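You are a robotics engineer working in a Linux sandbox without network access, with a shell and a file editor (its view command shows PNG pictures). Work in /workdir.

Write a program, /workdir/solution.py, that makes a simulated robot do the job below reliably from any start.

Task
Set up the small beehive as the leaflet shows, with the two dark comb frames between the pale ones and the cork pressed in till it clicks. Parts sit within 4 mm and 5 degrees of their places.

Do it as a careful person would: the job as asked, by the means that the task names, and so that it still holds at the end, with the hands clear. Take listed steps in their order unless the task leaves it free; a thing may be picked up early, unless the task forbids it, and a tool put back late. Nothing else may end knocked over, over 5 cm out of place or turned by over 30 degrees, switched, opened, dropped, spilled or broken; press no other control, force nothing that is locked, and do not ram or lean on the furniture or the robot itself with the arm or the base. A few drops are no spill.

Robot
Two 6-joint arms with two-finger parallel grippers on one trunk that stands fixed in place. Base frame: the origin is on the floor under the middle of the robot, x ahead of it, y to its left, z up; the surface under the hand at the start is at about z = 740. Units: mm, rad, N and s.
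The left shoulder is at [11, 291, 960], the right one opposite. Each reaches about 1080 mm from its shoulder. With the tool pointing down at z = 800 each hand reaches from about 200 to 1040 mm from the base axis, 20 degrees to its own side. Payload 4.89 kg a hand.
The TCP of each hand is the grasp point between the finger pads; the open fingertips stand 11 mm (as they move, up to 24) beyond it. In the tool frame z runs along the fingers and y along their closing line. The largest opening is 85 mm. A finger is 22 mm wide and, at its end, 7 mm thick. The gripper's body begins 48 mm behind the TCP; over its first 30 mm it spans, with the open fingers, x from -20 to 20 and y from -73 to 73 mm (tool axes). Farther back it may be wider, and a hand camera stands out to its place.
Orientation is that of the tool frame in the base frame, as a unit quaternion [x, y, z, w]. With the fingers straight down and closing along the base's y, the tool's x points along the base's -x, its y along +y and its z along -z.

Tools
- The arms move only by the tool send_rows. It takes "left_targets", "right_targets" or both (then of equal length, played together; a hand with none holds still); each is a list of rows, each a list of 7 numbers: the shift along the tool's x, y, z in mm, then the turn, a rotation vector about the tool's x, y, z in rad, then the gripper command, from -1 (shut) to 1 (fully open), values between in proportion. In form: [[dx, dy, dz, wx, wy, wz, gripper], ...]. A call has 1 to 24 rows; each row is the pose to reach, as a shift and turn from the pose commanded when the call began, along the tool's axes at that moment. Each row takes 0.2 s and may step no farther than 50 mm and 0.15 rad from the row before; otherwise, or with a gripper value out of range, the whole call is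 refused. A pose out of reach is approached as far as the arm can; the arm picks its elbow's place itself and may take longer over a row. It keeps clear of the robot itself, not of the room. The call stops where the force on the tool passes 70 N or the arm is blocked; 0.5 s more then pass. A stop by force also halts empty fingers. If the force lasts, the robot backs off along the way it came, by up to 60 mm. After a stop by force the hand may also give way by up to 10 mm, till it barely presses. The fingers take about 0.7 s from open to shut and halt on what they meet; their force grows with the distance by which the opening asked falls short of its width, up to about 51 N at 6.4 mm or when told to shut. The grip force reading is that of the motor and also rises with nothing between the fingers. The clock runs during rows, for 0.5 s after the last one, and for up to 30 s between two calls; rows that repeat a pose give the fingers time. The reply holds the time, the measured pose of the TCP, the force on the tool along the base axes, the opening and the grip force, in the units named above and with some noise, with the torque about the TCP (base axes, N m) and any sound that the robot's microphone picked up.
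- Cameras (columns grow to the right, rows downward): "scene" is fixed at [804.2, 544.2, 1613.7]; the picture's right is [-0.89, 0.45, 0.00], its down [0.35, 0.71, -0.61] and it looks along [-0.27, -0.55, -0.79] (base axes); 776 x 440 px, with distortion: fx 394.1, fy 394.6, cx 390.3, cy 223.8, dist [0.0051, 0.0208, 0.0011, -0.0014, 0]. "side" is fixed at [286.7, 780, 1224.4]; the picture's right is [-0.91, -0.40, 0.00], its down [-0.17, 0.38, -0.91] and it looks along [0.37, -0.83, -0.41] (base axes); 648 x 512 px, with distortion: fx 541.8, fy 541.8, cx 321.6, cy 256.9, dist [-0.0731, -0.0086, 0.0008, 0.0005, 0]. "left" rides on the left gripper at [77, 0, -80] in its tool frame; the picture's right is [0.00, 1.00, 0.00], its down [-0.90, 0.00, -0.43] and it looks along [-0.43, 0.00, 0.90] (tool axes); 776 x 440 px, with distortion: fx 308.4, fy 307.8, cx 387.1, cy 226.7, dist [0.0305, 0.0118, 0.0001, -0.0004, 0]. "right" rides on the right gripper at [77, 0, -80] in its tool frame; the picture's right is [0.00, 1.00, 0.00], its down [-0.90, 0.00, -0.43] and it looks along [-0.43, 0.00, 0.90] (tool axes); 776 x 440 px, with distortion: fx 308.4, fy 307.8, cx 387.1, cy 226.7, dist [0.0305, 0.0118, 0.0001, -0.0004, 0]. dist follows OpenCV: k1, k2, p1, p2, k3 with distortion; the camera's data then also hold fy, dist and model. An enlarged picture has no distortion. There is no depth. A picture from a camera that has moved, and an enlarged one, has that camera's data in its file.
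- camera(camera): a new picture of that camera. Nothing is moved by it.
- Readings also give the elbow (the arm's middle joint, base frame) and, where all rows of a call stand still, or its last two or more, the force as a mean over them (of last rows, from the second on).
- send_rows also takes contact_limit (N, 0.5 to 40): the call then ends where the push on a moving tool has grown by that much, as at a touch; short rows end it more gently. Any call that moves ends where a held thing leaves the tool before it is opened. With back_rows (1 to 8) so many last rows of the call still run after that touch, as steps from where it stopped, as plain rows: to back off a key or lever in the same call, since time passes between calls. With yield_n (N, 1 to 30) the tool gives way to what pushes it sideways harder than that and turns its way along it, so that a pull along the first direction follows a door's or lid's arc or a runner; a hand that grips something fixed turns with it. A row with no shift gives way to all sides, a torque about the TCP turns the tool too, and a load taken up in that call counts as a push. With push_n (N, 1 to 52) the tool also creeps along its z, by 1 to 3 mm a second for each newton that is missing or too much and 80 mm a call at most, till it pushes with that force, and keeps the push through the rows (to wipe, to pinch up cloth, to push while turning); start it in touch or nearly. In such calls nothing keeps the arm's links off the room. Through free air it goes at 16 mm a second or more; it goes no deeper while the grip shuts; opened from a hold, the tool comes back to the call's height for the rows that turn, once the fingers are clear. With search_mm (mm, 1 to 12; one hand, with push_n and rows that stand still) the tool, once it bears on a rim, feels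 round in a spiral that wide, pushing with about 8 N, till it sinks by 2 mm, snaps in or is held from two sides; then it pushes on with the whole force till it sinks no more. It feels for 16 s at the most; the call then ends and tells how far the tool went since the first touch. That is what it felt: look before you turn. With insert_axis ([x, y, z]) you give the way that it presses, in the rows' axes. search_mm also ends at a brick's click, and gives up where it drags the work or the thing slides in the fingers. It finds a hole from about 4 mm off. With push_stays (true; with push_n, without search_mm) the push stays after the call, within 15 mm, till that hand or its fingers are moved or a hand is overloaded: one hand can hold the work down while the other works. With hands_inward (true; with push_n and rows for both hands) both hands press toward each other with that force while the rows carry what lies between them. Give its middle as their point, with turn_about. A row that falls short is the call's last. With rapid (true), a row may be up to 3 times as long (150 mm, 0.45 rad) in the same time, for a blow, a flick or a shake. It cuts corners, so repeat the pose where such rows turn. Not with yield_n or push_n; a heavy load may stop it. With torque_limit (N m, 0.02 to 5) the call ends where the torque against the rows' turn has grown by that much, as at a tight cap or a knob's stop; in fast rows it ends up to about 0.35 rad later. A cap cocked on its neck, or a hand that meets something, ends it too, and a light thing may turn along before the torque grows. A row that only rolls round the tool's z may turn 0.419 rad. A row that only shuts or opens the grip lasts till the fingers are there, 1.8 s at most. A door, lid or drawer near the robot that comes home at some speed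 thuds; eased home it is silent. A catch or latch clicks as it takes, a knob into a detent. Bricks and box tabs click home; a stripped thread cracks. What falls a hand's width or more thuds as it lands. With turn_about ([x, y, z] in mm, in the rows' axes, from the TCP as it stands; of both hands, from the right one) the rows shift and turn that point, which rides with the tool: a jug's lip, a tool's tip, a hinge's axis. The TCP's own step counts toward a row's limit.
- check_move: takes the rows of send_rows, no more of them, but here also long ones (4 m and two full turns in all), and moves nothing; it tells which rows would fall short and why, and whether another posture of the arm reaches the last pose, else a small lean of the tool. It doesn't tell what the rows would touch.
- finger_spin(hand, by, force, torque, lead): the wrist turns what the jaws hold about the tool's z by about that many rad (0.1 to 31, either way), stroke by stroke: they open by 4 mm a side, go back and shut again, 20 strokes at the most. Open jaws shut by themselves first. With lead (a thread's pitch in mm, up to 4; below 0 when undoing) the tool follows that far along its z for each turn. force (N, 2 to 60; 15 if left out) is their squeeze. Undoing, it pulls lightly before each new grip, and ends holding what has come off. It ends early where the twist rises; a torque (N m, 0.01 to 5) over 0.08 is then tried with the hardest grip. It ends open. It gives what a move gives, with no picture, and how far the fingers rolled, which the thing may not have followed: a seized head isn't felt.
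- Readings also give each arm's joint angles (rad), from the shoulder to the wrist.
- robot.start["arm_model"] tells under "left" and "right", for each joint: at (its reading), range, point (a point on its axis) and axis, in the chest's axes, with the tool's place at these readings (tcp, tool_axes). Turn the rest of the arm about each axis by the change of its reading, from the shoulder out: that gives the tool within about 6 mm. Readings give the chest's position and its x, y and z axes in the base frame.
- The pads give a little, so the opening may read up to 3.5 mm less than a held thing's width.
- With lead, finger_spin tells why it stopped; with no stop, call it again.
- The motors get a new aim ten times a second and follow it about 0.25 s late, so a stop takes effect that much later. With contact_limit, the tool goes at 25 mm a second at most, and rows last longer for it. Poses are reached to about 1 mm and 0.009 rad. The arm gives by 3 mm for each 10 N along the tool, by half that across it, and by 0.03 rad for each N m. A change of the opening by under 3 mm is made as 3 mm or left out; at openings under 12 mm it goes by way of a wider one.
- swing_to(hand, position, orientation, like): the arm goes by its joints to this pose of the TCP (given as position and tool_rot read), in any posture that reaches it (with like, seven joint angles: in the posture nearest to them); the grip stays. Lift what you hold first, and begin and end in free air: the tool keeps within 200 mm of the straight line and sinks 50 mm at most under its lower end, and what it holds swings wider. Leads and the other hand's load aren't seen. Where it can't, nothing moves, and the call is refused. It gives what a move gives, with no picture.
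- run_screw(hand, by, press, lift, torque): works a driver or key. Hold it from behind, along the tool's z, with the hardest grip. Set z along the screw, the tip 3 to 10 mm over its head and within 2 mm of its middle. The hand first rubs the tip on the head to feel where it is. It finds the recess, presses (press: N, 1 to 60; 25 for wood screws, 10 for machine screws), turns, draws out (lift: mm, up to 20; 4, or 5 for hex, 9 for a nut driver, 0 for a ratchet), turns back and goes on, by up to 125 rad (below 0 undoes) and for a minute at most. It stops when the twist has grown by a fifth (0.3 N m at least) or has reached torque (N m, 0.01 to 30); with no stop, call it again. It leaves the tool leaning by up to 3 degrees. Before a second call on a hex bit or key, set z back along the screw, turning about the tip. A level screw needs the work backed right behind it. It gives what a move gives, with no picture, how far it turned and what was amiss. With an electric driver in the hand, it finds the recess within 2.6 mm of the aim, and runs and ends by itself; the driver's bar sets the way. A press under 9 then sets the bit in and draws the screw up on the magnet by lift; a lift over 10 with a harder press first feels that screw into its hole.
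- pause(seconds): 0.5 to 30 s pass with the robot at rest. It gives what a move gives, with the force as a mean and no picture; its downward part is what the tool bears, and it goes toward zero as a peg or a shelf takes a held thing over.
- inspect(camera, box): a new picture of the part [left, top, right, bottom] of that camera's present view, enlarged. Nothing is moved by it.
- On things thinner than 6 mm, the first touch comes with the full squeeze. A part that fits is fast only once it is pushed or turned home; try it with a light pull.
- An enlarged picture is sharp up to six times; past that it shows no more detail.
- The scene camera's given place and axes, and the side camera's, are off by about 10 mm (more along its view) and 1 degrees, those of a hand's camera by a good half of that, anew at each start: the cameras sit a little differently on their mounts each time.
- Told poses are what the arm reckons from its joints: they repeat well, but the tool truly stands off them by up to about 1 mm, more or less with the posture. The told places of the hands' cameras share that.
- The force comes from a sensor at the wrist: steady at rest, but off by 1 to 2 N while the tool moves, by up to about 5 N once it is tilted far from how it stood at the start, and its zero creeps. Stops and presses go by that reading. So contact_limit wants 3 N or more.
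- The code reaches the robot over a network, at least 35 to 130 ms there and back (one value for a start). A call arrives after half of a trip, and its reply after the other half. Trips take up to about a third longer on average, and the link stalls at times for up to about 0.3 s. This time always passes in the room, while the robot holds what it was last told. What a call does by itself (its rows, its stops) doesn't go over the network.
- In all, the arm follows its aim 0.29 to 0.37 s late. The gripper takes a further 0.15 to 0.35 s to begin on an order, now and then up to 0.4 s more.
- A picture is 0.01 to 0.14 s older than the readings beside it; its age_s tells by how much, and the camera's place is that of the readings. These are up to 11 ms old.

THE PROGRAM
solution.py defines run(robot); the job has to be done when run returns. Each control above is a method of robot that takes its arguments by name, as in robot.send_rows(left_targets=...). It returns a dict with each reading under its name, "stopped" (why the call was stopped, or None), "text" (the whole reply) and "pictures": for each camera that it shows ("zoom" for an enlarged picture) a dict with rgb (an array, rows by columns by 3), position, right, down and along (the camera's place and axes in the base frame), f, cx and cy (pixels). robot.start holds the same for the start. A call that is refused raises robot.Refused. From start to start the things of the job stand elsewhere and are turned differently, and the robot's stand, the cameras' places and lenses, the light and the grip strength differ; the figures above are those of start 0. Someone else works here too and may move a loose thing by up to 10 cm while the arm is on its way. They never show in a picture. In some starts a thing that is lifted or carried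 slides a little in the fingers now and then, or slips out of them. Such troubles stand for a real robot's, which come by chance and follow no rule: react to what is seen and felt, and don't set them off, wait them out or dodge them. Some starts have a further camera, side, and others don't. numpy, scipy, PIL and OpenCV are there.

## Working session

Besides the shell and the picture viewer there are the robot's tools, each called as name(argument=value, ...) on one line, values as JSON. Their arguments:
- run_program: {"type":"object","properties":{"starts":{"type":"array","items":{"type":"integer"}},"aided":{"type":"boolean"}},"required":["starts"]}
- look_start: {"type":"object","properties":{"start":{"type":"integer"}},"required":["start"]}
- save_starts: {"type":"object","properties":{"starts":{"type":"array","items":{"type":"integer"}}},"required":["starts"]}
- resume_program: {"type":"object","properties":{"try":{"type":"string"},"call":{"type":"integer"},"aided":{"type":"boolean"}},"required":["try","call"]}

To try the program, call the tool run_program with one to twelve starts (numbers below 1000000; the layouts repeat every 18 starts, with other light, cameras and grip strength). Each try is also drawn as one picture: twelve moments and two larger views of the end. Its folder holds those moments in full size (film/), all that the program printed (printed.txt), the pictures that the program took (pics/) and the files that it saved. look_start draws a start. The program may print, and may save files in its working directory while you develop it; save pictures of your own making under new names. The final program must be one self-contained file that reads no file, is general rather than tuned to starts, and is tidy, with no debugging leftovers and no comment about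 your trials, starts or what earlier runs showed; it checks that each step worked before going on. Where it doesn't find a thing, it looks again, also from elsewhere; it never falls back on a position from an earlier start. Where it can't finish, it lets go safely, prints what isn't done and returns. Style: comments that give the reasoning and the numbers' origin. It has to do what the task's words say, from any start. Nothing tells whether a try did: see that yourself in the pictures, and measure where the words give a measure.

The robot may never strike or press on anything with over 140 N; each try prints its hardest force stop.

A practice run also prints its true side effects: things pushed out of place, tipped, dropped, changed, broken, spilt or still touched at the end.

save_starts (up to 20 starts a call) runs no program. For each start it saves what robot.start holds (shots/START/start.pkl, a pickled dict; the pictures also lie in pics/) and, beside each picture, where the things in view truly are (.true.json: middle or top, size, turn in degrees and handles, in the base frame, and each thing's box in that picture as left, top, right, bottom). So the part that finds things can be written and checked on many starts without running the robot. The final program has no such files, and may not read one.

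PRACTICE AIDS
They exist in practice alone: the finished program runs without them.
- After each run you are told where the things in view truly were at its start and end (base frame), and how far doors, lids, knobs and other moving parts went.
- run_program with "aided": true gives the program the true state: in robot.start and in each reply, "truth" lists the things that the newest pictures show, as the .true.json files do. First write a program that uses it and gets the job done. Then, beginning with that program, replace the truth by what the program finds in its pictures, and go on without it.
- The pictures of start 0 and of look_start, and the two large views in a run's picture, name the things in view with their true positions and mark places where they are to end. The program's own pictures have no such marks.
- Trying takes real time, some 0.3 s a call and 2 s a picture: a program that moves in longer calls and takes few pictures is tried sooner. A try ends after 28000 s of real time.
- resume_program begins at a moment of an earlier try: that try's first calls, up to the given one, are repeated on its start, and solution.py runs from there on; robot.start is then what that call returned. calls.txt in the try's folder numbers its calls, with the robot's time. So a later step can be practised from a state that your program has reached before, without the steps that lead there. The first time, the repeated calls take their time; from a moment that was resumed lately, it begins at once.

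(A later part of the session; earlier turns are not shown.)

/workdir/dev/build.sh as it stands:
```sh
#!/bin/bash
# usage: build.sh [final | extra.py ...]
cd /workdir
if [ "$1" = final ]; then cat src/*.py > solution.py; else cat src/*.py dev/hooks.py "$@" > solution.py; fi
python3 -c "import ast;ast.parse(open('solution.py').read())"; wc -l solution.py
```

```bash
cd /workdir && sed -n 331,610p src/60_task.py; cat dev/hooks.py dev/drops.py
```

```text
            raise Setback(f'the {part.name} slid in the fingers')

    def free_spot(self, arm):
        """The nearest pose at which the hand, pointing down, has its part on free table."""
        tool = upright(0, 0, 0, lean_and_yaw(arm.pose)[1])
        for pose in self.free_places(arm.held, [tool @ arm.grasp], 30):
            if self.rate(arm, [pose @ inv(arm.grasp)], arm.width + 8, [arm.held]) > -np.inf:
                return pose @ inv(arm.grasp)
        raise Setback(f'there is no room for the {arm.held.name}')

    def put_back(self, arm):
        """Set the held part down where it came from; failing that, on the table, where it may tip."""
        part = arm.held
        goal = self.free_spot(arm) if part.home is None else part.home @ inv(arm.grasp)
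        part.home, anywhere = None, part.home is None
        self.go(arm, self.lift(arm, goal))
        arm.feel(shift(z=-4) @ goal, careful=12)
        if gap(arm.pose, goal)[0] > 5 and not anywhere:
            raise Setback(f'the {part.name} cannot be set down there')
        part.astray = anywhere
        arm.release()
        self.get_clear(arm)

    def hand_over(self, giver):
        part, taker = giver.held, giver.partner
        grip, pose = best_of(self.passings(part, giver, giver.used),
                             f'the {part.name} cannot be passed on')
        self.go(giver, pose @ inv(giver.grasp))
        self.see_held(giver, giver.look())
        # The two arms agree to about 1 mm and a degree.
        self.close_in(taker, part, grip, np.array([3, 3, 3, 0.03, 0.03, 0.03]))
        giver.held, part.home = None, None
        giver.grip(giver.used.width + 12)
        giver.back_off(STAND_OFF)
        return taker

    def see_held(self, arm, view):
        """Measure how the part sits in the fingers, where it may have swung round; tells whether
        it was seen."""
        part, freedom = arm.held, IN_HAND.copy()
        if arm.used in part.first_grips:
            freedom[3:] = 0.1  # narrow edges don't settle it
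        elif part is self.board:
            freedom[5] = 0.1  # its collar is round
        if not self.refit(part, view, freedom, arm.pose):
            pads = arm.pose @ shift(z=fingertips(arm.width) - 8)
            fit = max((Fit([view], part.model, pads @ turn(y=swing * DEG) @ inv(pads) @ part.pose,
                           freedom, arm.pose, self.others(part)) for swing in range(-90, 91, 10)),
                      key=lambda fit: fit.quality * min(fit.support, 60))
            if fit.quality < 0.6 or fit.support < 20:
                return False
            part.pose = fit.pose
        arm.grasp = inv(arm.pose) @ part.pose
        return True

    def check_held(self, arm, view):
        if not self.see_held(arm, view):
            arm.held.astray, arm.held.home = True, None
            raise Setback(f'the {arm.held.name} does not sit in the fingers as it did')

    # Building in

    def goal(self, arm, height, nudge=(0, 0)):
        """The tool's pose that holds its part this high over the seat."""
        return self.box.pose @ shift(*nudge, height) @ arm.held.seat @ inv(arm.grasp)

    def height(self, part):
        return (inv(self.box.pose @ part.seat) @ part.pose)[2, 3]

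    def bring(self, arm):
        """Carry the part to the box, and make sure that this stands where it did."""
        part = arm.held
        part.seat, = best_of([self.putting(part, arm, arm.used)], f'the {part.name} cannot be put in')
        options = []
        for glance in GLANCES:
            aside = self.box.pose @ shift(*glance) @ part.entry @ part.seat
            pose = aside @ inv(arm.grasp)
            options.append((self.rate(arm, [pose], arm.width) - norm(glance) / 200
                            + 3 * self.box_sight(arm, part, aside, arm.used), pose))
        self.go(arm, *best_of(options, f'the {arm.side} arm does not reach the box'))
        view = arm.look()
        self.check_held(arm, view)
        self.see_box(view)
        self.go(arm, self.box.pose @ part.entry @ part.seat @ inv(arm.grasp))

    def line_up(self, arm, height, nudge):
        """Hold the part over its seat; part and box are measured in the same picture, so
        the errors of the camera's and the arm's place drop out."""
        for _ in range(3):
            arm.move(self.goal(arm, height, nudge))
            view = arm.look()
            self.check_held(arm, view)
            self.see_box(view, ())
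            off, askew = gap(arm.held.pose, self.goal(arm, height, nudge) @ arm.grasp)
            if off < 2 and askew < 1 * DEG:
                return

    def lower(self, arm, check, below):
        """Take the part from one height down to the next, or, if that is 0, onto its seat."""
        part = arm.held
        for nudge in NUDGES:
            self.line_up(arm, check, nudge)
            # It is aimed 4 mm under the seat, so that the touch tells when it is there.
            lowest = max(below or -4, self.least_height(part, self.goal(arm, 0), arm.width))
            touched = arm.feel(self.goal(arm, lowest, nudge), careful=12)
            if part is self.cork and self.height(part) > 10:
                # It bears on the collar, whose hole leaves it less play than the arm's steps.
                arm.send([arm.aim] * 3, push_n=10, search_mm=3)
            if not touched or self.height(part) < max(lowest, 0) + 2.5:
                return
        raise Setback(f'the {part.name} catches {self.height(part):.0f} mm above its seat')

    def press_cork(self, arm):
        """Press on the cork with shut fingers, harder step by step, until it clicks."""
        arm.back_off(25)
        arm.grip(0)
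        arm.feel(arm.pose @ shift(z=18))
        # Such fits take up to 45 N; 52 N is the most that a call may ask.
        for force in (15, 28, 40, 52, 52):
            self.cork.done = 'snap' in arm.heard or 'click' in arm.heard
            if self.cork.done:
                break
            arm.send([arm.aim] * 6, push_n=force)
        # The arm gives under the push, and has to unbend before it moves on.
        arm.send([arm.aim] * 8, push_n=1)

    def put_in(self, arm):
        part = arm.held
        self.bring(arm)
        arm.heard = ''
        for check, below in zip(part.checks, (*part.checks[1:], 0)):
            self.lower(arm, check, below)
        arm.release()
        part.astray = True
        if part is self.cork:
            self.press_cork(arm)
        arm.back_off(STAND_OFF)
        self.check_seated(arm, part)
        if not part.done:
            raise Setback(f'the {part.name} is not home')

    def check_seated(self, arm, part):
        """See whether a part is home, and then whether the earlier ones still are. Two pictures,
        80 mm apart, tell a part's height as well as its place."""
        views = [arm.look()]
        sides = [arm.pose @ shift(y=side) for side in (-80, 80)]
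        self.go(arm, max(sides, key=lambda pose: self.rate(arm, [pose], arm.width)))
        views.append(arm.look())
        for view in views:
            self.see_box(view, [6])
        # The cork looks home before it is: its click counts.
        part.done |= part is not self.cork and self.sits(part, views, 0.5) is True
        if part.done:
            part.model, part.astray, part.fallen = part.usual_model, False, False
            self.follow_box()
        for earlier in self.parts[:self.parts.index(part)]:
            if not part.astray and earlier.done and self.sits(earlier, views, 0.3) is False:
                print(f'The {earlier.name} has left its seat.')
                earlier.done, earlier.astray = False, True

    def sits(self, part, views, quality):
        """Whether a part shows in its seat, with this share of its outline; None if it is hidden."""
        seat, top = self.box.pose @ part.seat, shift(z=part.model.high[2])
        fit = Fit(views, part.usual_model, seat, NEARBY * [2, 2, 2, 1, 1, 1], None, self.others(part), 4)
        off, askew = gap(seat @ top, fit.pose @ top)
        print('   SEATED', part.name, round(fit.quality, 2), sum(edges.expected for edges in fit.edges), (inv(seat @ top) @ fit.pose @ top)[:3, 3], rotvec(inv(seat) @ fit.pose) / DEG)
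        if sum(edges.expected for edges in fit.edges) < 40:
            return None
        # The task allows 4 mm and 5 degrees.
        return bool(fit.quality > quality and off < 3.5 and askew < 4 * DEG)

    # Setbacks

    def get_clear(self, arm):
        """Draw an empty hand back, and lift the hand and what it holds over all things."""
        if not arm.held:
            arm.grip(arm.width + 4)
            if self.clearance(arm, arm.pose, arm.width) < 30:
                arm.back_off(STAND_OFF)
        points = place(arm.pose, hand_points(round(arm.width)))
        if arm.held:
            points = np.vstack([points, place(arm.held.pose, arm.held.surface)])
        lift = TABLE_Z + RIM_Z + 30 - points[:, 2].min()
        if lift > 0:
            arm.move(shift(z=lift) @ arm.pose)

    def find_again(self, thing):
        """Look for a thing that was moved or has fallen: near its last place, then all over."""
        last, views = thing.pose, []
        near = [] if last is None else self.circle(shift(*thing.middle[:2], TABLE_Z + RIM_Z))
        thing.pose = None
        try:
            for count, view in enumerate(chain(near, self.look_around(self.arms)), 1):
                views = views[-5:] + [view]
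                if thing is self.box:
                    found = self.locate(thing, [view])
                else:
                    guesses = [pose for pose in (last, thing.home) if pose is not None]
                    found = count % 3 == 0 and self.locate_anyhow(thing, views, guesses)
                if found:
                    thing.astray = False
                    return
            raise Setback(f'the {thing.name} is not to be found')
        finally:
            thing.pose = last if thing.pose is None else thing.pose

    def recover(self, part):
        """Get the hands clear, and find out how things stand now."""
        for arm in sorted(self.arms, key=lambda arm: arm.held is not None):
            self.get_clear(arm)
        holder = self.holder()
        if holder and (self.box.astray or part.astray or holder.held is not part):
            self.put_back(holder)
        if self.box.astray:
            for built_in in self.parts:
                built_in.pose = None if built_in.done else built_in.pose
            self.find_again(self.box)
            self.follow_box()
        # What slips out just over its seat may well have dropped into it; what doesn't go in
        # may be blocked by another part.
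        if part.seat is not None and norm((part.pose - self.box.pose @ part.seat)[:2, 3]) < 30:
            spot = levelled(self.box.pose @ part.seat) @ shift(z=RIM_Z - 50)
            for arm, _ in islice(self.hover(spot, ALONG_X), 1):
                self.check_seated(arm, part)
        for thing in self.missing():
            if thing.astray or (thing is part and part.pose is None):
                self.find_again(thing)

    def holder(self):
        return next((arm for arm in self.arms if arm.held), None)

    def missing(self):
        return [part for part in self.parts if not part.done]

    def build_in(self, part, again):
        if again or part.pose is None or part.astray or self.holder():
            self.recover(part)
        if [part] == self.missing()[:1]:
            arm = self.holder() or self.fetch(part)
            self.put_in(self.hand_over(arm) if arm.used in part.first_grips else arm)

    def leave(self):
        """Put down what is still held, and take both hands away."""
        for arm in sorted(self.arms, key=lambda arm: arm.held is not None):
            self.get_clear(arm)
            if arm.held:
                self.put_back(arm)
        for arm in self.arms:
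            self.park(arm)


def persist(step):
    """Try a step, which is told whether this is a renewed try; tells whether it worked at last."""
    for attempt in range(ATTEMPTS):
        try:
            step(attempt > 0)
            return True
        except Setback as trouble:
            print(f'Setback: {trouble}.')
    return False


def run(robot):
    job = Job(robot)
    going = persist(lambda again: job.survey())
    # A part that is knocked out of its seat has a further turn.
    for _ in range(len(job.parts) + ATTEMPTS):
        if going and job.missing():
            part = job.missing()[0]
            going = persist(lambda again: job.build_in(part, again))
    persist(lambda again: job.leave())
    names = ', '.join(part.name for part in job.missing())
    print(f'Not built in: {names}.' if names else 'The hive is set up.')

# ===== DEV HOOKS =====
import time as _t, pickle as _p, os as _os, base64 as _b64, zlib as _z
np.set_printoptions(precision=2,suppress=True,linewidth=200)
class DEV: n=0; truth={}; views=[]; t=0; calls=0; job=None; quiet=False; t0=_t.time()
import builtins as _bi, sys as _sys
_LOG=open('log.txt','w') if _os.path.basename(_os.getcwd())!='workdir' else _sys.stdout
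def print(*a,**k):
    _bi.print(*a,**{**k,'file':_LOG}); _LOG.flush()
def _ps(T):
    w=rotvec(T@turn(z=-heading(T)))/DEG
    return f'({T[0,3]:.1f},{T[1,3]:.1f},{T[2,3]:.1f} h{heading(T)/DEG:.1f} t{w[0]:.1f},{w[1]:.1f})'
def _flush():
    for v in DEV.views:
        im=v.rgb.copy()
        for f,m in v.fits[-3:] if len(v.fits)<8 else [a for a in v.fits if a[0].quality>GOOD_FIT and a[0].cover>.45]:
            idx,_=m.visible(place(inv(f.pose),v.eye))
            for u in v.project(place(f.pose,m.points[idx])):
                if abs(u).max()<5000: cv2.circle(im,(int(round(u[0])),int(round(u[1]))),0,(255,0,255),-1)
            for e in f.edges:
                if e.view is v:
                    for u,r in zip(e.pixels,e.misfit(f.pose)): cv2.circle(im,(int(round(u[0])),int(round(u[1]))),1,(0,255,0) if abs(r)<1.2 else (255,0,0),-1)
        if len(v.fits)!=v.drawn: cv2.imwrite(f'v{v.n:03d}.jpg',im[...,::-1],[1,88]); v.drawn=len(v.fits)
    for v in DEV.views[:-12]: v.fits=[]; v.rgb=None
    DEV.views=DEV.views[-12:]
_vi=View.__init__
def _vinit(self,picture,mount,table,near=()):
    _vi(self,picture,mount,table,near); self.rgb=picture['rgb']; self.n=DEV.n; DEV.n+=1; self.fits=[]; self.drawn=-1
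    _flush(); DEV.views.append(self)
    J=DEV.job
    _p.dump(dict(pic={k:(cv2.imencode('.png',x)[1] if k=='rgb' else x) for k,x in picture.items()},mount=mount,table=table,
        hands=[(a.side,a.pose,a.width) for a in J.arms],poses={t.name:t.pose for t in J.things},truth=list(DEV.truth.get('now',[])),call=DEV.calls),open(f'v{self.n:03d}.pkl','wb'))
View.__init__=_vinit
_fi=Fit.__init__
def _finit(self,views,model,guess,*a,**k):
    _fi(self,views,model,guess,*a,**k)
    for v in views:
        if v.rgb is not None: v.fits=v.fits[-30:]+[(self,model)]
    if not DEV.quiet:
        name=([n for n,m in globals().items() if m is model]+['FALLEN'])[0]; d=gap(guess,self.pose)
        print(f'     v{views[-1].n} {name} q{self.quality:.2f} n{self.support} c{self.cover:.2f} moved {d[0]:.1f}mm {d[1]/DEG:.1f}deg {_ps(self.pose)}')
Fit.__init__=_finit
def _wrap(cls,name,after=None,quiet=False,show=True):
    if not hasattr(cls,name): return
    f=getattr(cls,name)
    def g(self,*a,**k):
        if show: print(f'[{DEV.calls} t{DEV.t:.0f}] {name}',*[getattr(x,'name',getattr(x,'side',_ps(x) if getattr(x,'shape',0)==(4,4) else f'v{x.n}' if isinstance(x,View) else np.round(x,1) if isinstance(x,(float,int,tuple)) and not(isinstance(x,tuple) and x and not np.isscalar(x[0])) else '')) for x in a])
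        q=DEV.quiet; DEV.quiet=q or quiet
        try: r=f(self,*a,**k)
        finally: DEV.quiet=q
        if after: after(self,r,*a)
        return r
    setattr(cls,name,g)
def _found(self,r,thing,view,*a):
    if r: print(f'     search {thing.name} v{view.n} q{r.quality:.2f} n{r.support} c{r.cover:.2f} {_ps(r.pose)} mid {place(r.pose,thing.model.middle)}')
_wrap(Scene,'search',_found,True,False)
_wrap(Scene,'locate',lambda s,r,t,*a:print('  locate',t.name,r,r and t.middle),show=False)
_wrap(Scene,'calibrate',lambda s,r,arm,*a:print('   mount',arm.mount[:3,3],rotvec(arm.mount)/DEG,'box',_ps(s.box.pose)))
def _held(s,r,arm,*a):
    print('     grasp',arm.grasp[:3,3],'axis tilt',arm.grasp[:2,2]/DEG,'width',arm.width,end='')
    p=arm.held
    if p.seat is not None:
        e=inv(s.box.pose@p.seat)@p.pose; print('  vs seat',e[:3,3],rotvec(e)/DEG,end='')
    print()
_wrap(Job,'see_held',_held,show=False)
for _n in 'fetch close_in put_in bring line_up hand_over press_cork recover find_again check_seated lower find_rack put_back locate_anyhow make_room'.split(): _wrap(Job,_n)
_wrap(Scene,'go')
_wrap(Job,'lower',lambda s,r,arm,*a:print('   lowered',arm.held.name,round(s.height(arm.held),1)),show=False)
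_wrap(Job,'read_rack',quiet=True)
_wrap(Job,'plan',lambda s,r,p:print('   plan',p.name,r and (r[0].side,'plain' if r[1] in p.grips else 'odd' if r[1] in p.odd_grips else 'first',_ps(r[1].pose),r[1].width,r[1].opening,round(r[1].drawback,2),'lean',round(np.arccos(-(p.pose@r[1].pose)[2,2].clip(-1,1))/DEG),'room',round(s.room(p,r),1))),show=False)
_fa=fit_anyhow
def fit_anyhow(views,model,known,table,guesses=()):
    q=DEV.quiet; DEV.quiet=True
    try: f,amiss=_fa(views,model,known,table,guesses)
    finally: DEV.quiet=q
    for v in views: v.fits=[(f,model)] if v.rgb is not None else []; v.drawn=-1
    if f:
        mid=place(f.pose,model.middle); tr=min(DEV.truth.get('now',[]),key=lambda t:norm(t['centre']-mid),default=None)
        print('   ANYHOW',[v.n for v in views],f'q{f.quality:.2f} c{f.cover:.2f} a{amiss:.1f}',mid.round(),'tilt',round(np.arccos(f.pose[2,2].clip(-1,1))/DEG),tr and (tr['name'],(mid-tr['centre']).round(1),tr.get('tilt')))
    return f,amiss
class _Spy:
    def __init__(s,r): s._r=r; s.start=r.start; s.Refused=r.Refused
    def __getattr__(s,name):
        f=getattr(s._r,name)
        def g(**k):
            DEV.calls+=1
            r=f(**k)
            if 'truth' in r: DEV.truth['now']=r['truth']
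            if 'time' in r: DEV.t=r['time']
            side='left' if 'left_targets' in k else 'right'
            snd=[l for l in r['text'].split('\n') if 'sound' in l.lower() or 'hear' in l.lower()]
            if name=='send_rows' and (r['stopped'] or snd or len(k)>1):
                print(f'     #{DEV.calls}',side,{a:b for a,b in k.items() if 'targets' not in a},'rows',len(k[side+'_targets']),'asked',np.array(k[side+'_targets'][-1][:3]),'at',r[side+'_position'],'F',r[side+'_ft_force'],'T',r[side+'_ft_torque'],'w',r[side+'_gripper_width'],'STOP' if r['stopped'] else '',r['stopped'] or '',snd or '')
            return r
        return g
def _state(J):
    return dict(table=J.table and J.table.corners,fallen=[t.name for t in J.things if t.model is not t.usual_model],things={t.name:{k:v for k,v in vars(t).items() if k in('pose','seat','done','home','fallen','astray')} for t in J.things},
      arms=[dict(opening=a.opening,mount=a.mount,table=a.table,held=a.held and a.held.name,grasp=a.grasp,held_width=a.held_width,used=(a.held.grips+a.held.odd_grips+list(a.held.first_grips)).index(a.used) if a.held and a.used else None) for a in J.arms])
def _save(J):
    _p.dump(_state(J),open(f'state{DEV.calls:03d}.pkl','wb'))
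_ji=Job.__init__
def _jinit(self,robot):
    _ji(self,robot); DEV.job=self
Job.__init__=_jinit
def _load(J,S):
    J.table=Solid(S['table']) if S.get('table') is not None else block((330,1100),700,2000)
    for t in J.things: t.model=t.fallen_model if t.name in S.get('fallen',()) else t.usual_model
    for t in J.things: vars(t).update(S['things'][t.name])
    for a,d in zip(J.arms,S['arms']):
        vars(a).update(d); a.held=next((t for t in J.things if t.name==d['held']),None)
        a.used=(a.held.grips+a.held.odd_grips+list(a.held.first_grips))[d['used']] if a.held else None
for _n in ('fetch','put_in','hand_over'):
    if hasattr(Job,_n):
        def _mk(f):
            def g(self,*a,**k): _save(self); return f(self,*a,**k)
            return g
        setattr(Job,_n,_mk(getattr(Job,_n)))
_run=run
def go_on(job):
    for part in job.parts:
        if not part.done and not persist(lambda again: job.build_in(part, again)): break
    persist(lambda again: job.leave()); print('MISSING',[p.name for p in job.parts if not p.done])
def run(robot):
    try: (dev_run if 'dev_run' in globals() else _run)(_Spy(robot))
    except Exception:
        import traceback; traceback.print_exc(file=_LOG); _bi.print('CRASH',repr(_sys.exc_info()[1]))
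    _flush(); _LOG.flush(); _bi.print('END calls',DEV.calls,'pics',DEV.n,'sim',DEV.t,'real',round(_t.time()-DEV.t0),'cpu',round(_t.process_time()),'missing',[p.name for p in DEV.job.parts if not p.done])
class DROP: left=None; rng=None
_mv=Arm.move
def _move(self,end,wound=False):
    if self.held and DROP.left is not None and not self.partner.held and self.held is DROP.part:
        d=gap(self.aim,end)[0]
        if d>DROP.left:
            line=Line(self,self.aim,end,wound); n=min(22,int(line.rows)+2); k=max(1,int(n*DROP.left/d)); back=inv(self.aim)
            ps=[line.at(min(1,(i+1)/max(n,line.rows))) for i in range(min(n,k+2))]
            rows=[[float(v) for v in (*(back@p)[:3,3],*rotvec(back@p),-1 if i<k else 2*(self.width+16)/85-1)] for i,p in enumerate(ps)]
            rows+=[rows[-1][:6]+[2*(self.width+16)/85-1]]*2
            r=self.robot.send_rows(**{self.side+'_targets':rows[:24]}); self.read(r); self.aim=self.pose
            self.held.pose=self.pose@self.grasp; p=self.held; self.held=None; p.astray=True; DROP.left=None; self.opening=self.width
            raise Setback(f'TEST DROP {p.name} at {p.middle.round()}')
        DROP.left-=d
    _mv(self,end,wound)
Arm.move=_move

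ATTEMPTS=4
def dev_run(robot):
    J=Job(robot); persist(lambda a:J.survey())
    rng=np.random.default_rng(int(abs(J.box.pose[0,3]*10)))
    J.parts=[J.parts[k] for k in WHICH]
    for part in list(J.parts):
        if part is J.cork and not J.board.done or part.pose is None: J.parts.remove(part); continue
        far=norm((part.middle-J.box.middle)[:2])
        DROP.part,DROP.left=part,(rng.uniform(45,130) if rng.random()<0.35 else 130+rng.uniform(0.1,1.0)*far)
        if not persist(lambda again: J.build_in(part,again)) or not part.done:
            print('FAILED',part.name); _bi.print('FAILED',part.name)
            DROP.left=None; persist(lambda a:J.leave()); J.parts.remove(part)
        DROP.left=None
    persist(lambda a:J.leave())
```

```bash
cd /workdir && cat src/30_vision.py
```

```text
# ---------------------------------------------------------------------------
# Vision: colours give the rough place of a thing, its edges the exact one.
# ---------------------------------------------------------------------------

# Ranges of log(R/G), log(B/G) and log(brightness), each less that of the green table top,
# which takes out a camera's colour cast and gain. The second green is the feeder where it
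# mirrors wood, the second yellow the gate in a glare.
COLOURS = {
    'blue': [((-0.45, 0.07), (0.22, 0.70), (-1.0, 2.0))],
    'red': [((0.80, 3.00), (-0.20, 0.70), (-1.0, 2.0))],
    'green': [((-2.00, -0.24), (-1.20, -0.05), (-1.3, 2.0)),
              ((-0.24, 0.05), (-0.60, -0.22), (-0.6, 0.6))],
    'yellow': [((0.08, 0.54), (-3.00, -0.50), (-0.6, 2.0)),
               ((0.08, 0.32), (-0.50, -0.16), (0.5, 2.0))],
    'wood': [((0.18, 0.52), (-0.45, 0.10), (-0.25, 2.0))],
    'brown': [((0.50, 0.88), (-0.42, 0.06), (-0.7, 0.65))],
    'comb': [((0.50, 1.00), (-1.30, -0.42), (-0.9, 0.65))],
    'white': [((0.03, 0.28), (0.11, 0.34), (0.25, 2.0))],
    'table': [((-0.09, 0.09), (-0.09, 0.09), (-0.6, 0.6))],
}


def log_colours(rgb):
    logs = np.log(cv2.GaussianBlur(rgb.astype(np.float32), (0, 0), 0.9) + 4)
    return np.dstack([logs[..., 0] - logs[..., 1], logs[..., 2] - logs[..., 1], logs.max(2)])


def table_colour(rgb):
    """The table's colour in a wide view: the median of all that is dull green."""
    logs = log_colours(rgb)
    green = cv2.inRange(logs, (-0.5, -0.55, np.log(40)), (-0.03, -0.05, 6)) > 0
    return np.median(logs[green], axis=0) if green.any() else np.array([-0.15, -0.24, 4.6])


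class View:
    """An undistorted picture. `mount` corrects the told place of its camera; `near` lists
    the grippers that block its sight, as (model, pose)."""

    def __init__(self, picture, mount, table, near=()):
        self.told = shift(*picture['position'])
        axes = np.array([picture['right'], picture['down'], picture['along']]).T
        self.told[:3, :3] = Rotation.from_matrix(axes).as_matrix()
        self.pose = self.told @ mount
        self.f, self.centre = picture['f'], np.array([picture['cx'], picture['cy']])
        self.near = list(near)
        rgb = picture['rgb']
        self.size = np.array(rgb.shape[1::-1])
        smooth = cv2.GaussianBlur(rgb.astype(np.float32) / 255, (0, 0), 0.8)
        self.lab = cv2.cvtColor(smooth, cv2.COLOR_RGB2Lab)
        logs = log_colours(rgb) - table.astype(np.float32)
        self.masks = {colour: np.any([cv2.inRange(logs, *zip(*spans)) for spans in ranges], axis=0)
                      for colour, ranges in COLOURS.items()}

    @property
    def eye(self):
        return self.pose[:3, 3]

    def mask(self, colour):
        return self.masks[colour].astype(np.float32)

    def project(self, points, pose=None):
        pose = self.pose if pose is None else pose
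        local = (points - pose[:3, 3]) @ pose[:3, :3]
        return local[..., :2] / np.maximum(local[..., 2:], 5) * self.f + self.centre

    def onto_level(self, pixels, z):
        """The points at height z that these pixels show."""
        rays = np.c_[(pixels - self.centre) / self.f, np.ones(len(pixels))] @ self.pose[:3, :3].T
        return self.eye + rays * ((z - self.eye[2]) / np.minimum(rays[:, 2], -0.05))[:, None]

    def shows(self, model, pose, others):
        """(the model's edge points that are in the picture and not hidden, which of them lie on
        its outline, how many points its whole outline has)."""
        index, outline = model.visible(place(inv(pose), self.eye))
        points = place(pose, model.points[index])
        pixels = self.project(points)
        keep = ((pixels > 5) & (pixels < self.size - 6)).all(1)
        for other, at in [*self.near, *others]:
            back = inv(at)
            keep[keep] = ~other.hides(place(back, points[keep]), place(back, self.eye))
        return index[keep], outline[keep], int(outline.sum())

    def open_sight(self):
        """1 where no gripper is in the way."""
        free = np.ones(self.size[::-1], np.uint8)
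        for model, pose in self.near:
            for solid in model.solids:
                corners = place(pose, solid.corners)
                if ((corners - self.eye) @ self.pose[:3, 2]).min() > 5:
                    paint(free, self.project(corners), 0)
        return cv2.erode(free, np.ones((7, 7), np.uint8)).astype(np.float32)


def paint(image, pixels, value):
    outline = cv2.convexHull((pixels.clip(-2e4, 2e4) * 16).astype(np.int32))
    cv2.fillConvexPoly(image, outline, value, shift=4)


def sample(image, pixels):
    pixels = pixels.astype(np.float32)
    return cv2.remap(image, pixels[..., 0], pixels[..., 1], cv2.INTER_LINEAR,
                     borderMode=cv2.BORDER_REPLICATE)


class Edges:
    """The picture's edges that lie within `reach` pixels of a model's, as drawn at `pose`.

    A rough search takes only outlines that have the right colour inside and another outside.
    """

    def __init__(self, view, model, pose, reach, others=(), rough=False):
        self.view = view
        index, outline, self.whole = view.shows(model, pose, others)
        if rough:
            index, outline = index[outline], outline[outline]
        points = place(pose, model.points[index])
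        pixels = view.project(points)
        self.expected = int(outline.sum())
        if not len(index):
            self.points, self.outline, self.colours = points, outline, model.colours[index]
            self.pixels = self.normals = pixels
            return

        along = view.project(points + model.tangents[index] @ pose[:3, :3].T * 0.1) - pixels
        along /= norm(along, axis=1, keepdims=True) + 1e-12
        across = along[:, ::-1] * [-1, 1]
        outward = (model.n1 + model.n2)[index] @ pose[:3, :3].T
        outward = view.project(points + outward * 0.1) - pixels
        across *= np.where((across * outward).sum(1) < 0, -1, 1)[:, None]

        steps = np.arange(-reach - 1, reach + 1.01, 0.5)
        lines = pixels[:, None] + steps[:, None] * across[:, None]
        profile = np.mean([sample(view.lab, lines + k * along[:, None]) for k in (-2, 0, 2)], 0)
        contrast = norm(profile[:, 2:] - profile[:, :-2], axis=2)
        steps, lines = steps[2:-2], lines[:, 2:-2]
        before, peak, after = contrast[:, :-2], contrast[:, 1:-1], contrast[:, 2:]
        inside, outside = np.zeros_like(peak), np.zeros_like(peak)
        for colour in set(model.colours[index]):
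            own = model.colours[index] == colour
            mask, step = view.mask(colour), across[own][:, None]
            inside[own] = np.maximum(sample(mask, lines[own] - 1.5 * step),
                                     sample(mask, lines[own] - 3.5 * step))
            outside[own] = sample(mask, lines[own] + 3.5 * step)
        # 1.5 Lab units per pixel is well above the cameras' grain after the smoothing.
        merit = np.sqrt(peak) * ((peak > before) & (peak >= after) & (peak > 1.5) & (inside > 0.4))
        merit *= np.exp(-(steps / reach) ** 2) * (1 - outside if rough else 1)
        rows, best = np.arange(len(index)), merit.argmax(1)
        a, b, c = before[rows, best], peak[rows, best], after[rows, best]
        offset = steps[best] + 0.25 * (a - c) / np.minimum(a - 2 * b + c, -1e-6)
        found = merit[rows, best] > 0.3
        self.points, self.outline = model.points[index][found], outline[found]
        self.colours, self.normals = model.colours[index][found], across[found]
        self.pixels = pixels[found] + offset[found, None] * self.normals

    def misfit(self, pose, camera=None):
        drawn = self.view.project(place(pose, self.points), camera)
        return ((drawn - self.pixels) * self.normals).sum(1)


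def solve(misfit, start, sigma, scale):
    """Robust Gauss-Newton for pixel misfits, with a prior of `sigma` about zero.

    Neighbouring edge points err alike, so all of them count as 40 at most, of 0.3 px each.
    """
    x = np.array(start, float)
    for _ in range(4):
        r = misfit(x)
        if not len(r):
            break
        slope = np.array([misfit(x + step) - r for step in np.diag(sigma) * 1e-4]).T * 1e4
        weight = min(1, 40 / len(r)) / 0.3 ** 2 / (1 + (r / scale) ** 2)
        normal = slope.T @ (slope * weight[:, None]) + np.eye(len(x))
        x -= sigma * np.linalg.solve(normal, slope.T @ (weight * r) + x / sigma)
    return x


def motion(x):
    return shift(*x[:3]) @ turn(*x[3:])


def about_middle(model, pose, change):
    """`pose`, changed along the base's axes about the thing's middle."""
    middle = place(pose, model.middle)
    return shift(*middle) @ change @ shift(*-middle) @ pose


# How freely a fit may move a thing (mm and rad). One that stands on the table keeps its
# height but for the arm's own error of about 1 mm.
STANDING = np.array([50, 50, 0.5, 0.002, 0.002, 0.5])
NEARBY = np.array([1.5, 1.5, 1.5, 0.02, 0.02, 0.02])
FREE = np.array([30, 30, 30, 0.3, 0.3, 0.3])


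class Fit:
    """A model fitted to pictures, starting from a guess that is good to `reach` pixels.

    `sigma` holds along the axes of `about`; by default the base's, at the thing's middle.
    `support` is the number of outline points found, `quality` their share of those in sight,
    and `cover` their share of the whole outline.
    """

    def __init__(self, views, model, guess, sigma, about=None, others=(), reach=10):
        about = shift(*place(guess, model.middle)) if about is None else about
        local, x = inv(about) @ guess, np.zeros(6)
        stages = [(r, True) for r in (24, 16, 10, 6) if r <= reach] + [(4, False), (2.5, False)]
        for radius, rough in stages:
            self.pose = about @ motion(x) @ local
            found = [Edges(view, model, self.pose, radius, others, rough) for view in views]
            x = solve(lambda x: np.concatenate([e.misfit(about @ motion(x) @ local) for e in found]),
                      x, sigma, radius / 4)
        self.pose = about @ motion(x) @ local
        self.edges = found
        self.support = sum(int((abs(e.misfit(self.pose))[e.outline] < 1.2).sum()) for e in found)
        self.quality = self.support / max(1, sum(e.expected for e in found))
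        self.cover = self.support / max(1, sum(e.whole for e in found))


def colour_match(view, masks, model, pose, scale):
    """Slide the model, drawn in its colours at `pose`, over the reduced colour masks.

    Returns how much more of each colour lies inside its patch than in a band round it (1 at
    best), and the pose at that place.
    """
    pieces = [s for s in model.solids + model.decals if s.colour]
    drawn = [view.project(place(pose, s.corners)) * scale for s in pieces]
    extent = np.vstack([pixels for piece, pixels in zip(pieces, drawn) if piece.colour != 'any'])
    low = np.floor(extent.min(0)).astype(int) - 4
    size = np.ceil(extent.max(0)).astype(int) + 5 - low
    if size.max() > 250:
        return -1, pose
    labels = np.zeros(size[::-1], np.uint8)
    names = ['other', 'any', *masks]
    for piece, pixels in zip(pieces, drawn):
        paint(labels, pixels - low, names.index(piece.colour))
    slack = int(size.max() * 0.3) + 2
    corner = low - slack
    total, weights = 0, 0
    for colour, mask in masks.items():
        patch = (labels == names.index(colour)).astype(np.float32)
        band = (cv2.dilate(patch, np.ones((7, 7), np.uint8)) - patch) * (labels != 1)
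        if patch.any() and band.any():
            window = cv2.warpAffine(mask, np.float32([[1, 0, -corner[0]], [0, 1, -corner[1]]]),
                                    tuple(int(n) for n in size + 2 * slack))
            weight = patch.sum() ** 0.25
            template = patch / patch.sum() - band / band.sum()
            total = total + weight * cv2.matchTemplate(window, template, cv2.TM_CCORR)
            weights += weight
    if not weights:
        return -1, pose
    _, score, _, at = cv2.minMaxLoc(total / weights)
    middle = place(pose, model.middle)
    moved = view.onto_level(view.project(middle)[None] + (np.array(at) - slack) / scale, middle[2])
    return score, shift(*(moved[0] - middle)) @ pose


def colour_search(view, model, attitudes, within, count=4):
    """Rough poses of the model in a picture, best first, as (score, pose).

    `attitudes` are its possible poses about the origin, `within` tells which places are allowed.
    """
    free = view.open_sight()
    colours = sorted({s.colour for s in model.solids + model.decals} & set(COLOURS))
    main = max(set(model.colours), key=list(model.colours).count)
    pixels = np.argwhere((view.mask(main) * free)[::2, ::2])[:, ::-1] * 2.0
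    level = np.mean([place(a, model.middle)[2] for a in attitudes])
    points = view.onto_level(pixels, level)
    points = points[within(points)]
    if not len(points):
        return []
    # One seed for each cell, of the thing's own size, that shows enough of its main colour.
    _, cell, number = np.unique((points[:, :2] / (model.radius * 0.9)).round(), axis=0,
                                return_inverse=True, return_counts=True)
    matches, reduced = [], {}
    for k in np.argsort(-number)[:150]:
        seed = points[cell.ravel() == k].mean(0)
        radius = model.radius * view.f / max(50, (seed - view.eye) @ view.pose[:3, 2])
        if 4 * number[k] < 0.05 * radius ** 2:
            continue
        scale = min(1, 2 ** (np.round(2 * np.log2(28 / radius)) / 2))
        if scale not in reduced:
            reduced[scale] = {c: cv2.resize(view.mask(c) * free, None, fx=scale, fy=scale,
                                            interpolation=cv2.INTER_AREA) for c in colours}
        for attitude in attitudes:
            offset = seed - place(attitude, model.middle)
            pose = shift(*offset[:2]) @ attitude
            matches.append((*colour_match(view, reduced[scale], model, pose, scale), scale))
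    matches.sort(key=lambda m: -m[0])
    # The perspective changes with the place, so the best are drawn again where they landed.
    matches = [colour_match(view, reduced[scale], model, pose, scale)
               for _, pose, scale in matches[:12 * count]]
    best = []
    for score, pose in sorted(matches, key=lambda m: -m[0]):
        repeats = any(gap(pose, p)[0] < 15 and gap(pose, p)[1] < 12 * DEG for _, p in best)
        if score > 0.2 and not repeats and within(place(pose, model.middle)[None])[0]:
            best.append((score, pose))
    return best[:count]


def spins(rest=np.eye(4), through=360, step=12):
    """A resting pose, turned about the vertical in steps, on the table."""
    return [shift(z=TABLE_Z) @ turn(z=a * DEG) @ rest for a in range(0, through, step)]


def table_top(views):
    """The part of the table that the pictures show, within the arms' reach, as a flat solid."""
    greens = [cv2.erode(view.mask('table'), np.ones((7, 7), np.uint8)) for view in views]
    points = np.vstack([view.onto_level(np.argwhere(green[::4, ::4])[:, ::-1] * 4.0, TABLE_Z)
                        for view, green in zip(views, greens)])
    points = points[(points[:, 0] > 200) & (points[:, 0] < 1150) & (abs(points[:, 1]) < 800)]
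    if len(points) < 100:
        return block((200, 1150), 800, 2000)
    outline = cv2.convexHull(points[:, :2].astype(np.float32))[:, 0]
    return Solid([(x, y, z) for x, y in outline for z in (0, 2000)])
```

```bash
cd /workdir && cat src/35_hunt.py; dev/build.sh final
```

```text
# ---------------------------------------------------------------------------
# Finding a thing that has fallen, and may lie any way up on anything. Two clues lead to it:
# patches of its colours, and edges in space, that the known things don't account for.
# ---------------------------------------------------------------------------

# What a piece with no colour of its own may look like: bare wood, a comb, the leaflet's print.
LOOKS = {None: ('wood', 'brown', 'comb'), 'other': ('wood', 'brown', 'comb', 'yellow'),
         'any': COLOURS}
# Nothing lies higher than a frame that stands on the box.
HEIGHTS = TABLE_Z + np.arange(-2.0, 230)
# An outline hardly tells which way round a thing lies, so good poses are also tried with these.
TWISTS = np.array([turn(*twist) for group in 'OI' for twist in Rotation.create_group(group).as_rotvec()])


def nearness(points, known):
    """The distance to the table and the known things, up to 10 mm; below 0 within them."""
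    least = np.minimum(points[..., 2] - TABLE_Z, 10)
    for model, pose in known:
        local = place(inv(pose), points)
        near = norm(local - model.middle, axis=-1) < model.radius + 10
        least[near] = np.minimum(least[near], model.distance(local[near]))
    return least


class Evidence:
    """What a picture tells of a thing with these colours. `merit` counts, for every other pixel,
    its colours where the known things don't account for them, and other colours against it."""

    def __init__(self, view, colours, known, table):
        def mask(names):
            return np.any([view.masks[name][::2, ::2] for name in names], axis=0)

        pixels = np.dstack(np.meshgrid(*[np.arange(0, n, 2.0) for n in view.size]))
        ground = view.onto_level(pixels.reshape(-1, 2), TABLE_Z).reshape(*pixels.shape[:2], 3)
        depth = (ground - view.eye) @ view.pose[:3, 2]
        rays = (ground - view.eye) / depth[..., None]
        explained = mask(['table']) | (table.distance(ground) > 0)
        for thing, pose in known:
            eye = place(inv(pose), view.eye)
            for solid in thing.solids:
                corners, hit = place(pose, solid.corners), np.zeros(depth.shape, np.uint8)
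                if ((corners - view.eye) @ view.pose[:3, 2]).min() > 5:
                    paint(hit, view.project(corners) / 2, 1)
                hit = hit > 0
                facing = solid.planes[solid.planes @ np.r_[eye, 1] > 0]
                rate = np.minimum(rays[hit] @ pose[:3, :3] @ facing[:, :3].T, -1e-3)
                entry = (-(facing @ np.r_[eye, 1]) / rate).max(1, initial=0)
                nearer = entry < depth[hit]
                hit[hit] = nearer
                depth[hit] = entry[nearer]
                explained[hit] = mask(LOOKS.get(solid.colour, [solid.colour]))[hit]
        own, free = np.array([mask([colour]) for colour in colours]), view.open_sight()
        merit = np.where(own.any(0), (1 - 0.9 * explained) * (own - 0.1), -0.2 - 0.6 * explained)
        self.view, self.depth = view, np.pad(depth, 1)
        self.merit = np.pad(merit * free[::2, ::2], ((0, 0), (1, 1), (1, 1)))

        # An edge has a contrast of 4 Lab units per pixel somewhere; most wood grain has less.
        dx, dy = (cv2.Sobel(view.lab, cv2.CV_32F, *order) / 8 for order in ((1, 0), (0, 1)))
        edges = cv2.Canny(np.int16(dx * 100), np.int16(dy * 100), 150, 400, L2gradient=True) * free
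        beside = cv2.dilate(np.uint8(own.any(0)), np.ones((3, 3), np.uint8))
        edges = edges * cv2.resize(beside, tuple(view.size)) > 0
        self.off_edge = cv2.distanceTransform(np.uint8(~edges), cv2.DIST_L2, 3)
        # Where the depth jumps by some 6 mm, an edge is that of a known thing.
        steps = cv2.resize(abs(cv2.Laplacian(depth, -1)), tuple(view.size))
        self.strange = np.argwhere(edges & (steps < 6))[::2, ::-1]
        cos, sin = (cv2.GaussianBlur(v.sum(2), (0, 0), 1.5) for v in (dx * dx - dy * dy, 2 * dx * dy))
        self.across = np.arctan2(sin, cos) / 2

    def edge_planes(self, points):
        """The normals of the planes through the eye and the edges on which points are seen."""
        pixels = self.view.project(points).clip(0, self.view.size - 1)
        angle = self.across[tuple(pixels.round().astype(int).T[::-1])]
        across = np.c_[np.cos(angle), np.sin(angle)]
        normals = np.c_[across, (across * (self.view.centre - pixels)).sum(1) / self.view.f]
        return normals @ self.view.pose[:3, :3].T / norm(normals, axis=1, keepdims=True)

    def at(self, poses, points, colours):
        """(merit, depth) of a model's points at many poses; a hidden point has no merit."""
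        view, (rows, columns) = self.view, self.depth.shape
        x, y, z = ((inv(view.pose) @ poses)[:, :3] @ np.c_[points, np.ones(len(points))].T).swapaxes(0, 1)
        z = np.maximum(z, 20)
        row = ((y / z * view.f + view.centre[1]) / 2 + 1.5).clip(0, rows - 1).astype(int)
        column = ((x / z * view.f + view.centre[0]) / 2 + 1.5).clip(0, columns - 1).astype(int)
        return self.merit[colours, row, column] * (z < self.depth[row, column] + 8), z

    def weigh(self, poses, points, areas, colours):
        """The merit within a convex skin's outline (as mm^2 at 300 mm), for each of many poses."""
        merit, z = self.at(poses, points, colours)
        eyes = np.einsum('pij,pi->pj', poses[:, :3, :3], self.view.eye - poses[:, :3, 3])
        return 300 ** 2 * (merit * (eyes @ areas.T - (points * areas).sum(1)).clip(0) / (z * z * z)).sum(1)


def loose_edges(evidence, known, table):
    """Points in the open that lie on an edge in three pictures, and the edges' directions."""
    found = [np.zeros((0, 6))]
    for own in evidence:
        eye, ground = own.view.eye, own.view.onto_level(own.strange, TABLE_Z)
        points = eye + (ground - eye)[:, None] * ((HEIGHTS - eye[2]) / (TABLE_Z - eye[2]))[:, None]
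        if not len(points):
            continue
        off = np.array([sample(e.off_edge, e.view.project(points)) for e in evidence]).clip(0, 1.2)
        ray, step = np.nonzero((off < 1.2).sum(0) >= 3)
        points, off = points[ray, step], off[:, ray, step]
        normals = np.array([e.edge_planes(points) for e in evidence])
        # The planes have to meet in one line, to some 4 degrees, and at a telling angle.
        spread, axes = np.linalg.eigh(np.einsum('vk,vki,vkj->kij', off < 1.2, normals, normals))
        sound = (spread[:, 0] < 0.006) & (spread[:, 1] > 0.03) & (table.distance(points) < 0)
        sound &= ~np.isin(ray, ray[sound][nearness(points[sound], known) < 2.5])
        sound &= own.at(np.eye(4)[None], points, 0)[0][0] != 0
        order = np.flatnonzero(sound)[np.argsort((off ** 2).sum(0)[sound] + spread[sound, 0] / 0.003)]
        found.append(np.c_[points, axes[..., 0]][order[np.unique(ray[order], return_index=True)[1]]])
    points, directions = np.hsplit(np.vstack(found), 2)
    # A true edge goes on to either side.
    tree = KDTree(points)
    long = sum(tree.query(points + far * directions)[0] < 2 for far in (-8, -4, 4, 8)) >= 2
    return points[long], directions[long]


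def skin(model, rng, count=300):
    """Points spread evenly over a model's faces, about its middle, with the areas that they
    stand for (as outward vectors) and their colours."""
    hulls = [ConvexHull(solid.corners) for solid in model.solids]
    corners = np.vstack([hull.points[hull.simplices] for hull in hulls])
    area = norm(np.cross(corners[:, 1] - corners[:, 0], corners[:, 2] - corners[:, 0]), axis=1) / 2
    face = np.searchsorted(area.cumsum() / area.sum(), (np.arange(count) + 0.5) / count)
    points = np.einsum('ki,kij->kj', rng.dirichlet((1, 1, 1), count), corners[face])
    normals = np.vstack([hull.equations[:, :3] for hull in hulls])[face]
    bare = model.distance(points + normals / 2) > 0
    pieces = [piece for piece in model.solids + model.decals if piece.colour in COLOURS]
    nearest = np.argmin([piece.distance(points[bare]) for piece in pieces], axis=0)
    return (points[bare] - model.middle, normals[bare] * area.sum() / count,
            [pieces[k].colour for k in nearest])


def distinct(poses, apart):
    """The poses without those that repeat an earlier one to so many mm and degrees."""
    kept = []
    for pose in poses:
        if all(max(np.divide(gap(pose, other), (1, DEG))) > apart for other in kept):
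            kept.append(pose)
    return kept


class Hunt:
    """The search for a thing in several pictures. Its poses are those of the thing's middle."""

    def __init__(self, views, model, known, table):
        self.model, self.known, self.table, self.rng = model, known, table, np.random.default_rng(0)
        self.points, self.areas, colours = skin(model, self.rng)
        names, self.colours = np.unique(colours, return_inverse=True)
        self.evidence = [Evidence(view, names, known, table) for view in views]
        self.loose, self.directions = loose_edges(self.evidence, known, table)
        self.probes = self.rng.permutation(surface_points(model.solids))[:90] - model.middle
        # How far it is to the model's nearest edge, on a 2 mm grid about its middle.
        self.cells = np.int32((model.high - model.middle) / 2) + 10
        grid = 2.0 * np.moveaxis(np.mgrid[[slice(-n, n + 1) for n in self.cells]], 0, -1)
        self.off_edge = KDTree(model.points - model.middle).query(grid, distance_upper_bound=18)[0]

    def weigh(self, poses, blur):
        """How well poses cover the colours and the loose edges (each point of them counts like
        20 mm^2 of colour), and keep out of the known things."""
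        area = sum(e.weigh(poses, self.points, self.areas, self.colours) for e in self.evidence)
        every = len(self.loose) // 250 + 1
        local = (self.loose[::every] - poses[:, None, :3, 3]) @ poses[:, :3, :3]
        cell = (local / 2 + self.cells + 0.5).clip(0, 2 * self.cells).astype(int)
        edges = np.exp(-(self.off_edge[tuple(np.moveaxis(cell, 2, 0))] / blur) ** 2).sum(1) * every
        probes = self.probes @ poses[:, :3, :3].swapaxes(1, 2) + poses[:, None, :3, 3]
        inside = (-nearness(probes, self.known) - blur / 3).clip(0, 3).sum(1)
        return (area + 20 * edges) / (1 + inside / 15)

    def strew(self, count):
        """Random poses: where the colours show in two pictures, and along the loose edges."""
        grid = np.mgrid[200:1150:9, -800:800:9, HEIGHTS[5]:HEIGHTS[-1]:12].reshape(3, -1).T
        grid, main = grid[self.table.distance(grid) < 0], np.bincount(self.colours).argmax()
        votes = np.array([e.at(np.eye(4)[None], grid, main)[0][0] for e in self.evidence])
        odds = votes.sum(0).clip(0) ** 2 * ((votes > 0).sum(0) > 1) + 1e-12
        turns = Rotation.from_quat(self.rng.normal(size=(count, 4))).as_matrix()
        middles = self.rng.choice(grid, count, p=odds / odds.sum())
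        if len(self.loose):
            some = count * 3 // 4
            i, k = (self.rng.integers(len(of), size=some) for of in (self.loose, self.model.points))
            # A half turn about their bisector lays the model's edge along the loose one.
            bisector = np.einsum('pij,pj->pi', turns[:some], self.model.tangents[k]) + self.directions[i]
            bisector *= np.pi / norm(bisector, axis=1, keepdims=True)
            turns[:some] = Rotation.from_rotvec(bisector).as_matrix() @ turns[:some]
            middles[:some] = self.loose[i] - np.einsum('pij,pj->pi', turns[:some],
                                                       self.model.points[k] - self.model.middle)
        poses = np.tile(np.eye(4), (count, 1, 1))
        poses[:, :3, :3], poses[:, :3, 3] = turns, middles
        return poses

    def climb(self, poses, keep, blur, strides):
        """Let the best poses take random steps, and keep each step that does better."""
        scores = np.concatenate([self.weigh(part, blur) for part in np.array_split(poses, 20)])
        best = np.argsort(-scores)[:keep]
        poses, scores = poses[best], scores[best]
        for stride in strides:
            # Turns about a point of the thing's edges keep that part of it in place.
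            pivots = self.model.points[self.rng.integers(len(self.model.points), size=keep)]
            pivots, steps = pivots - self.model.middle, np.tile(np.eye(4), (keep, 1, 1))
            turns, shifts = self.rng.normal(size=(2, keep, 3)) * stride * (self.rng.random((2, keep, 3)) < 0.4)
            steps[:, :3, :3] = Rotation.from_rotvec(turns).as_matrix()
            steps[:, :3, 3] = pivots - np.einsum('pij,pj->pi', steps[:, :3, :3], pivots)
            steps[:, :3, 3] += shifts * self.model.radius / 2
            tries = poses @ steps
            new = self.weigh(tries, blur)
            poses[new > scores], scores = tries[new > scores], np.maximum(new, scores)
        return poses[np.argsort(-scores)]

    def guesses(self):
        poses = self.climb(self.strew(20000), 500, 6, np.geomspace(0.6, 0.2, 30))
        poses = self.climb(poses, 150, 4, np.geomspace(0.3, 0.08, 40))
        poses = np.vstack([pose @ TWISTS for pose in distinct(poses, 12)[:8]])
        poses = self.climb(poses, 120, 4, np.geomspace(0.2, 0.08, 30))
        return self.likely(self.climb(poses, 60, 2.5, np.geomspace(0.1, 0.02, 40)))[:16]

    def likely(self, poses):
        """Those that do half as well as the best at least, as poses of the thing's origin."""
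        scores = self.weigh(poses, 4)
        poses = distinct(poses[scores >= scores.max() - abs(scores.max()) / 2], 6)
        return [pose @ shift(*-self.model.middle) for pose in poses]


def fit_anyhow(views, model, known, table, guesses=()):
    """The best fit of a thing that may lie any way up, and how far it is from touching the table
    or a known thing, which it has to do without reaching into either."""
    hunt, surface = Hunt(views, model, known, table), surface_points(model.solids, 5)

    def fit(guess):
        telling = sorted(views, key=lambda view: -len(view.shows(model, guess, known)[0])
                         / norm(view.eye - guess[:3, 3]))
        found = Fit(telling[:3], model, guess, FREE, None, known, 6)
        misfit = np.concatenate([edges.misfit(found.pose)[edges.outline] for edges in found.edges])
        amiss = abs(nearness(place(found.pose, surface), known).min())
        clues = max(1, hunt.weigh((found.pose @ shift(*model.middle))[None], 2.5)[0])
        rating = np.exp(-(misfit / 0.8) ** 2).sum() * found.quality * np.sqrt(clues)
        return rating / (1 + (amiss / 3) ** 4), found, amiss

    def best():
        return max(fits, key=lambda rated: rated[0])[1:]

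    fits = [fit(guess) for guess in [*guesses, *hunt.guesses()]]
    fits += [fit(guess) for guess in hunt.likely(best()[0].pose @ shift(*model.middle) @ TWISTS)]
    # A fit easily settles on an edge next to the right one, so the best is shaken and tried again.
    for shake in hunt.rng.normal(size=(12, 6)) * np.repeat([3, 5 / model.radius], 3):
        fits.append(fit(about_middle(model, best()[0].pose, motion(shake))))
    return best()


2129 solution.py
```

```bash
cd /workdir && dev/build.sh && cat dev/sum.sh dev/log.sh dev/resume.sh
```

```text
2256 solution.py
#!/bin/bash
for d in /workdir/runs/$(printf %03d $1)_start${2:-*}; do echo "== $(basename $d)"; grep -h "^Setback\|ANYHOW\|FAILED\|Error\|plan .*\(odd\|first',\|None\)\|SEATED" $d/log.txt | grep -v "${3:-zzzz}" | sed 's/np.float64//g; s/array//g' | cut -c1-${W:-170}; done
#!/bin/bash
# log.sh RUN:START -> compact log
d=$(ls -d /workdir/runs/$(printf %03d ${1%%:*})_start${1##*:}); grep -v "^  File\|^    [a-z~^].*[(^]\|Traceback\|^    [ ~^]*$\|^     search\|  locate" $d/log.txt | sed 's/the force on the tool changed by as much.*/touch/; s/; the commanded pose.*//; s/contact_limit/cl/' | cut -c1-${2:-190}
#!/bin/bash
# usage: resume.sh RUN:START CALL [body]  -> builds solution.py that goes on from that state
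cd /workdir
python3 - "$@" <<'P'
import sys,glob,base64,pickle,zlib
r,s=sys.argv[1].split(':'); d=glob.glob(f'/workdir/runs/{int(r):03d}_start{s}')[0]
b=base64.b64encode(zlib.compress(open(f'{d}/state{int(sys.argv[2]):03d}.pkl','rb').read())).decode()
body=sys.argv[3] if len(sys.argv)>3 else 'go_on(J)'
open('/workdir/dev/_res.py','w').write(f'''
def dev_run(robot):
    robot.start={{'chest position':[0,0,960],'chest axes':np.eye(3),**robot.start}}
    robot.start['pictures']={{s:{{'rgb':np.zeros((440,776,3))}} for s in ('left','right')}}
    DEV.calls={int(sys.argv[2])}
    J=Job(robot); _load(J,_p.loads(_z.decompress(_b64.b64decode('{b}')))); [a.look() for a in J.arms]
    {body}
''')
print(d.split('/')[-1])
P
dev/build.sh dev/_res.py
```

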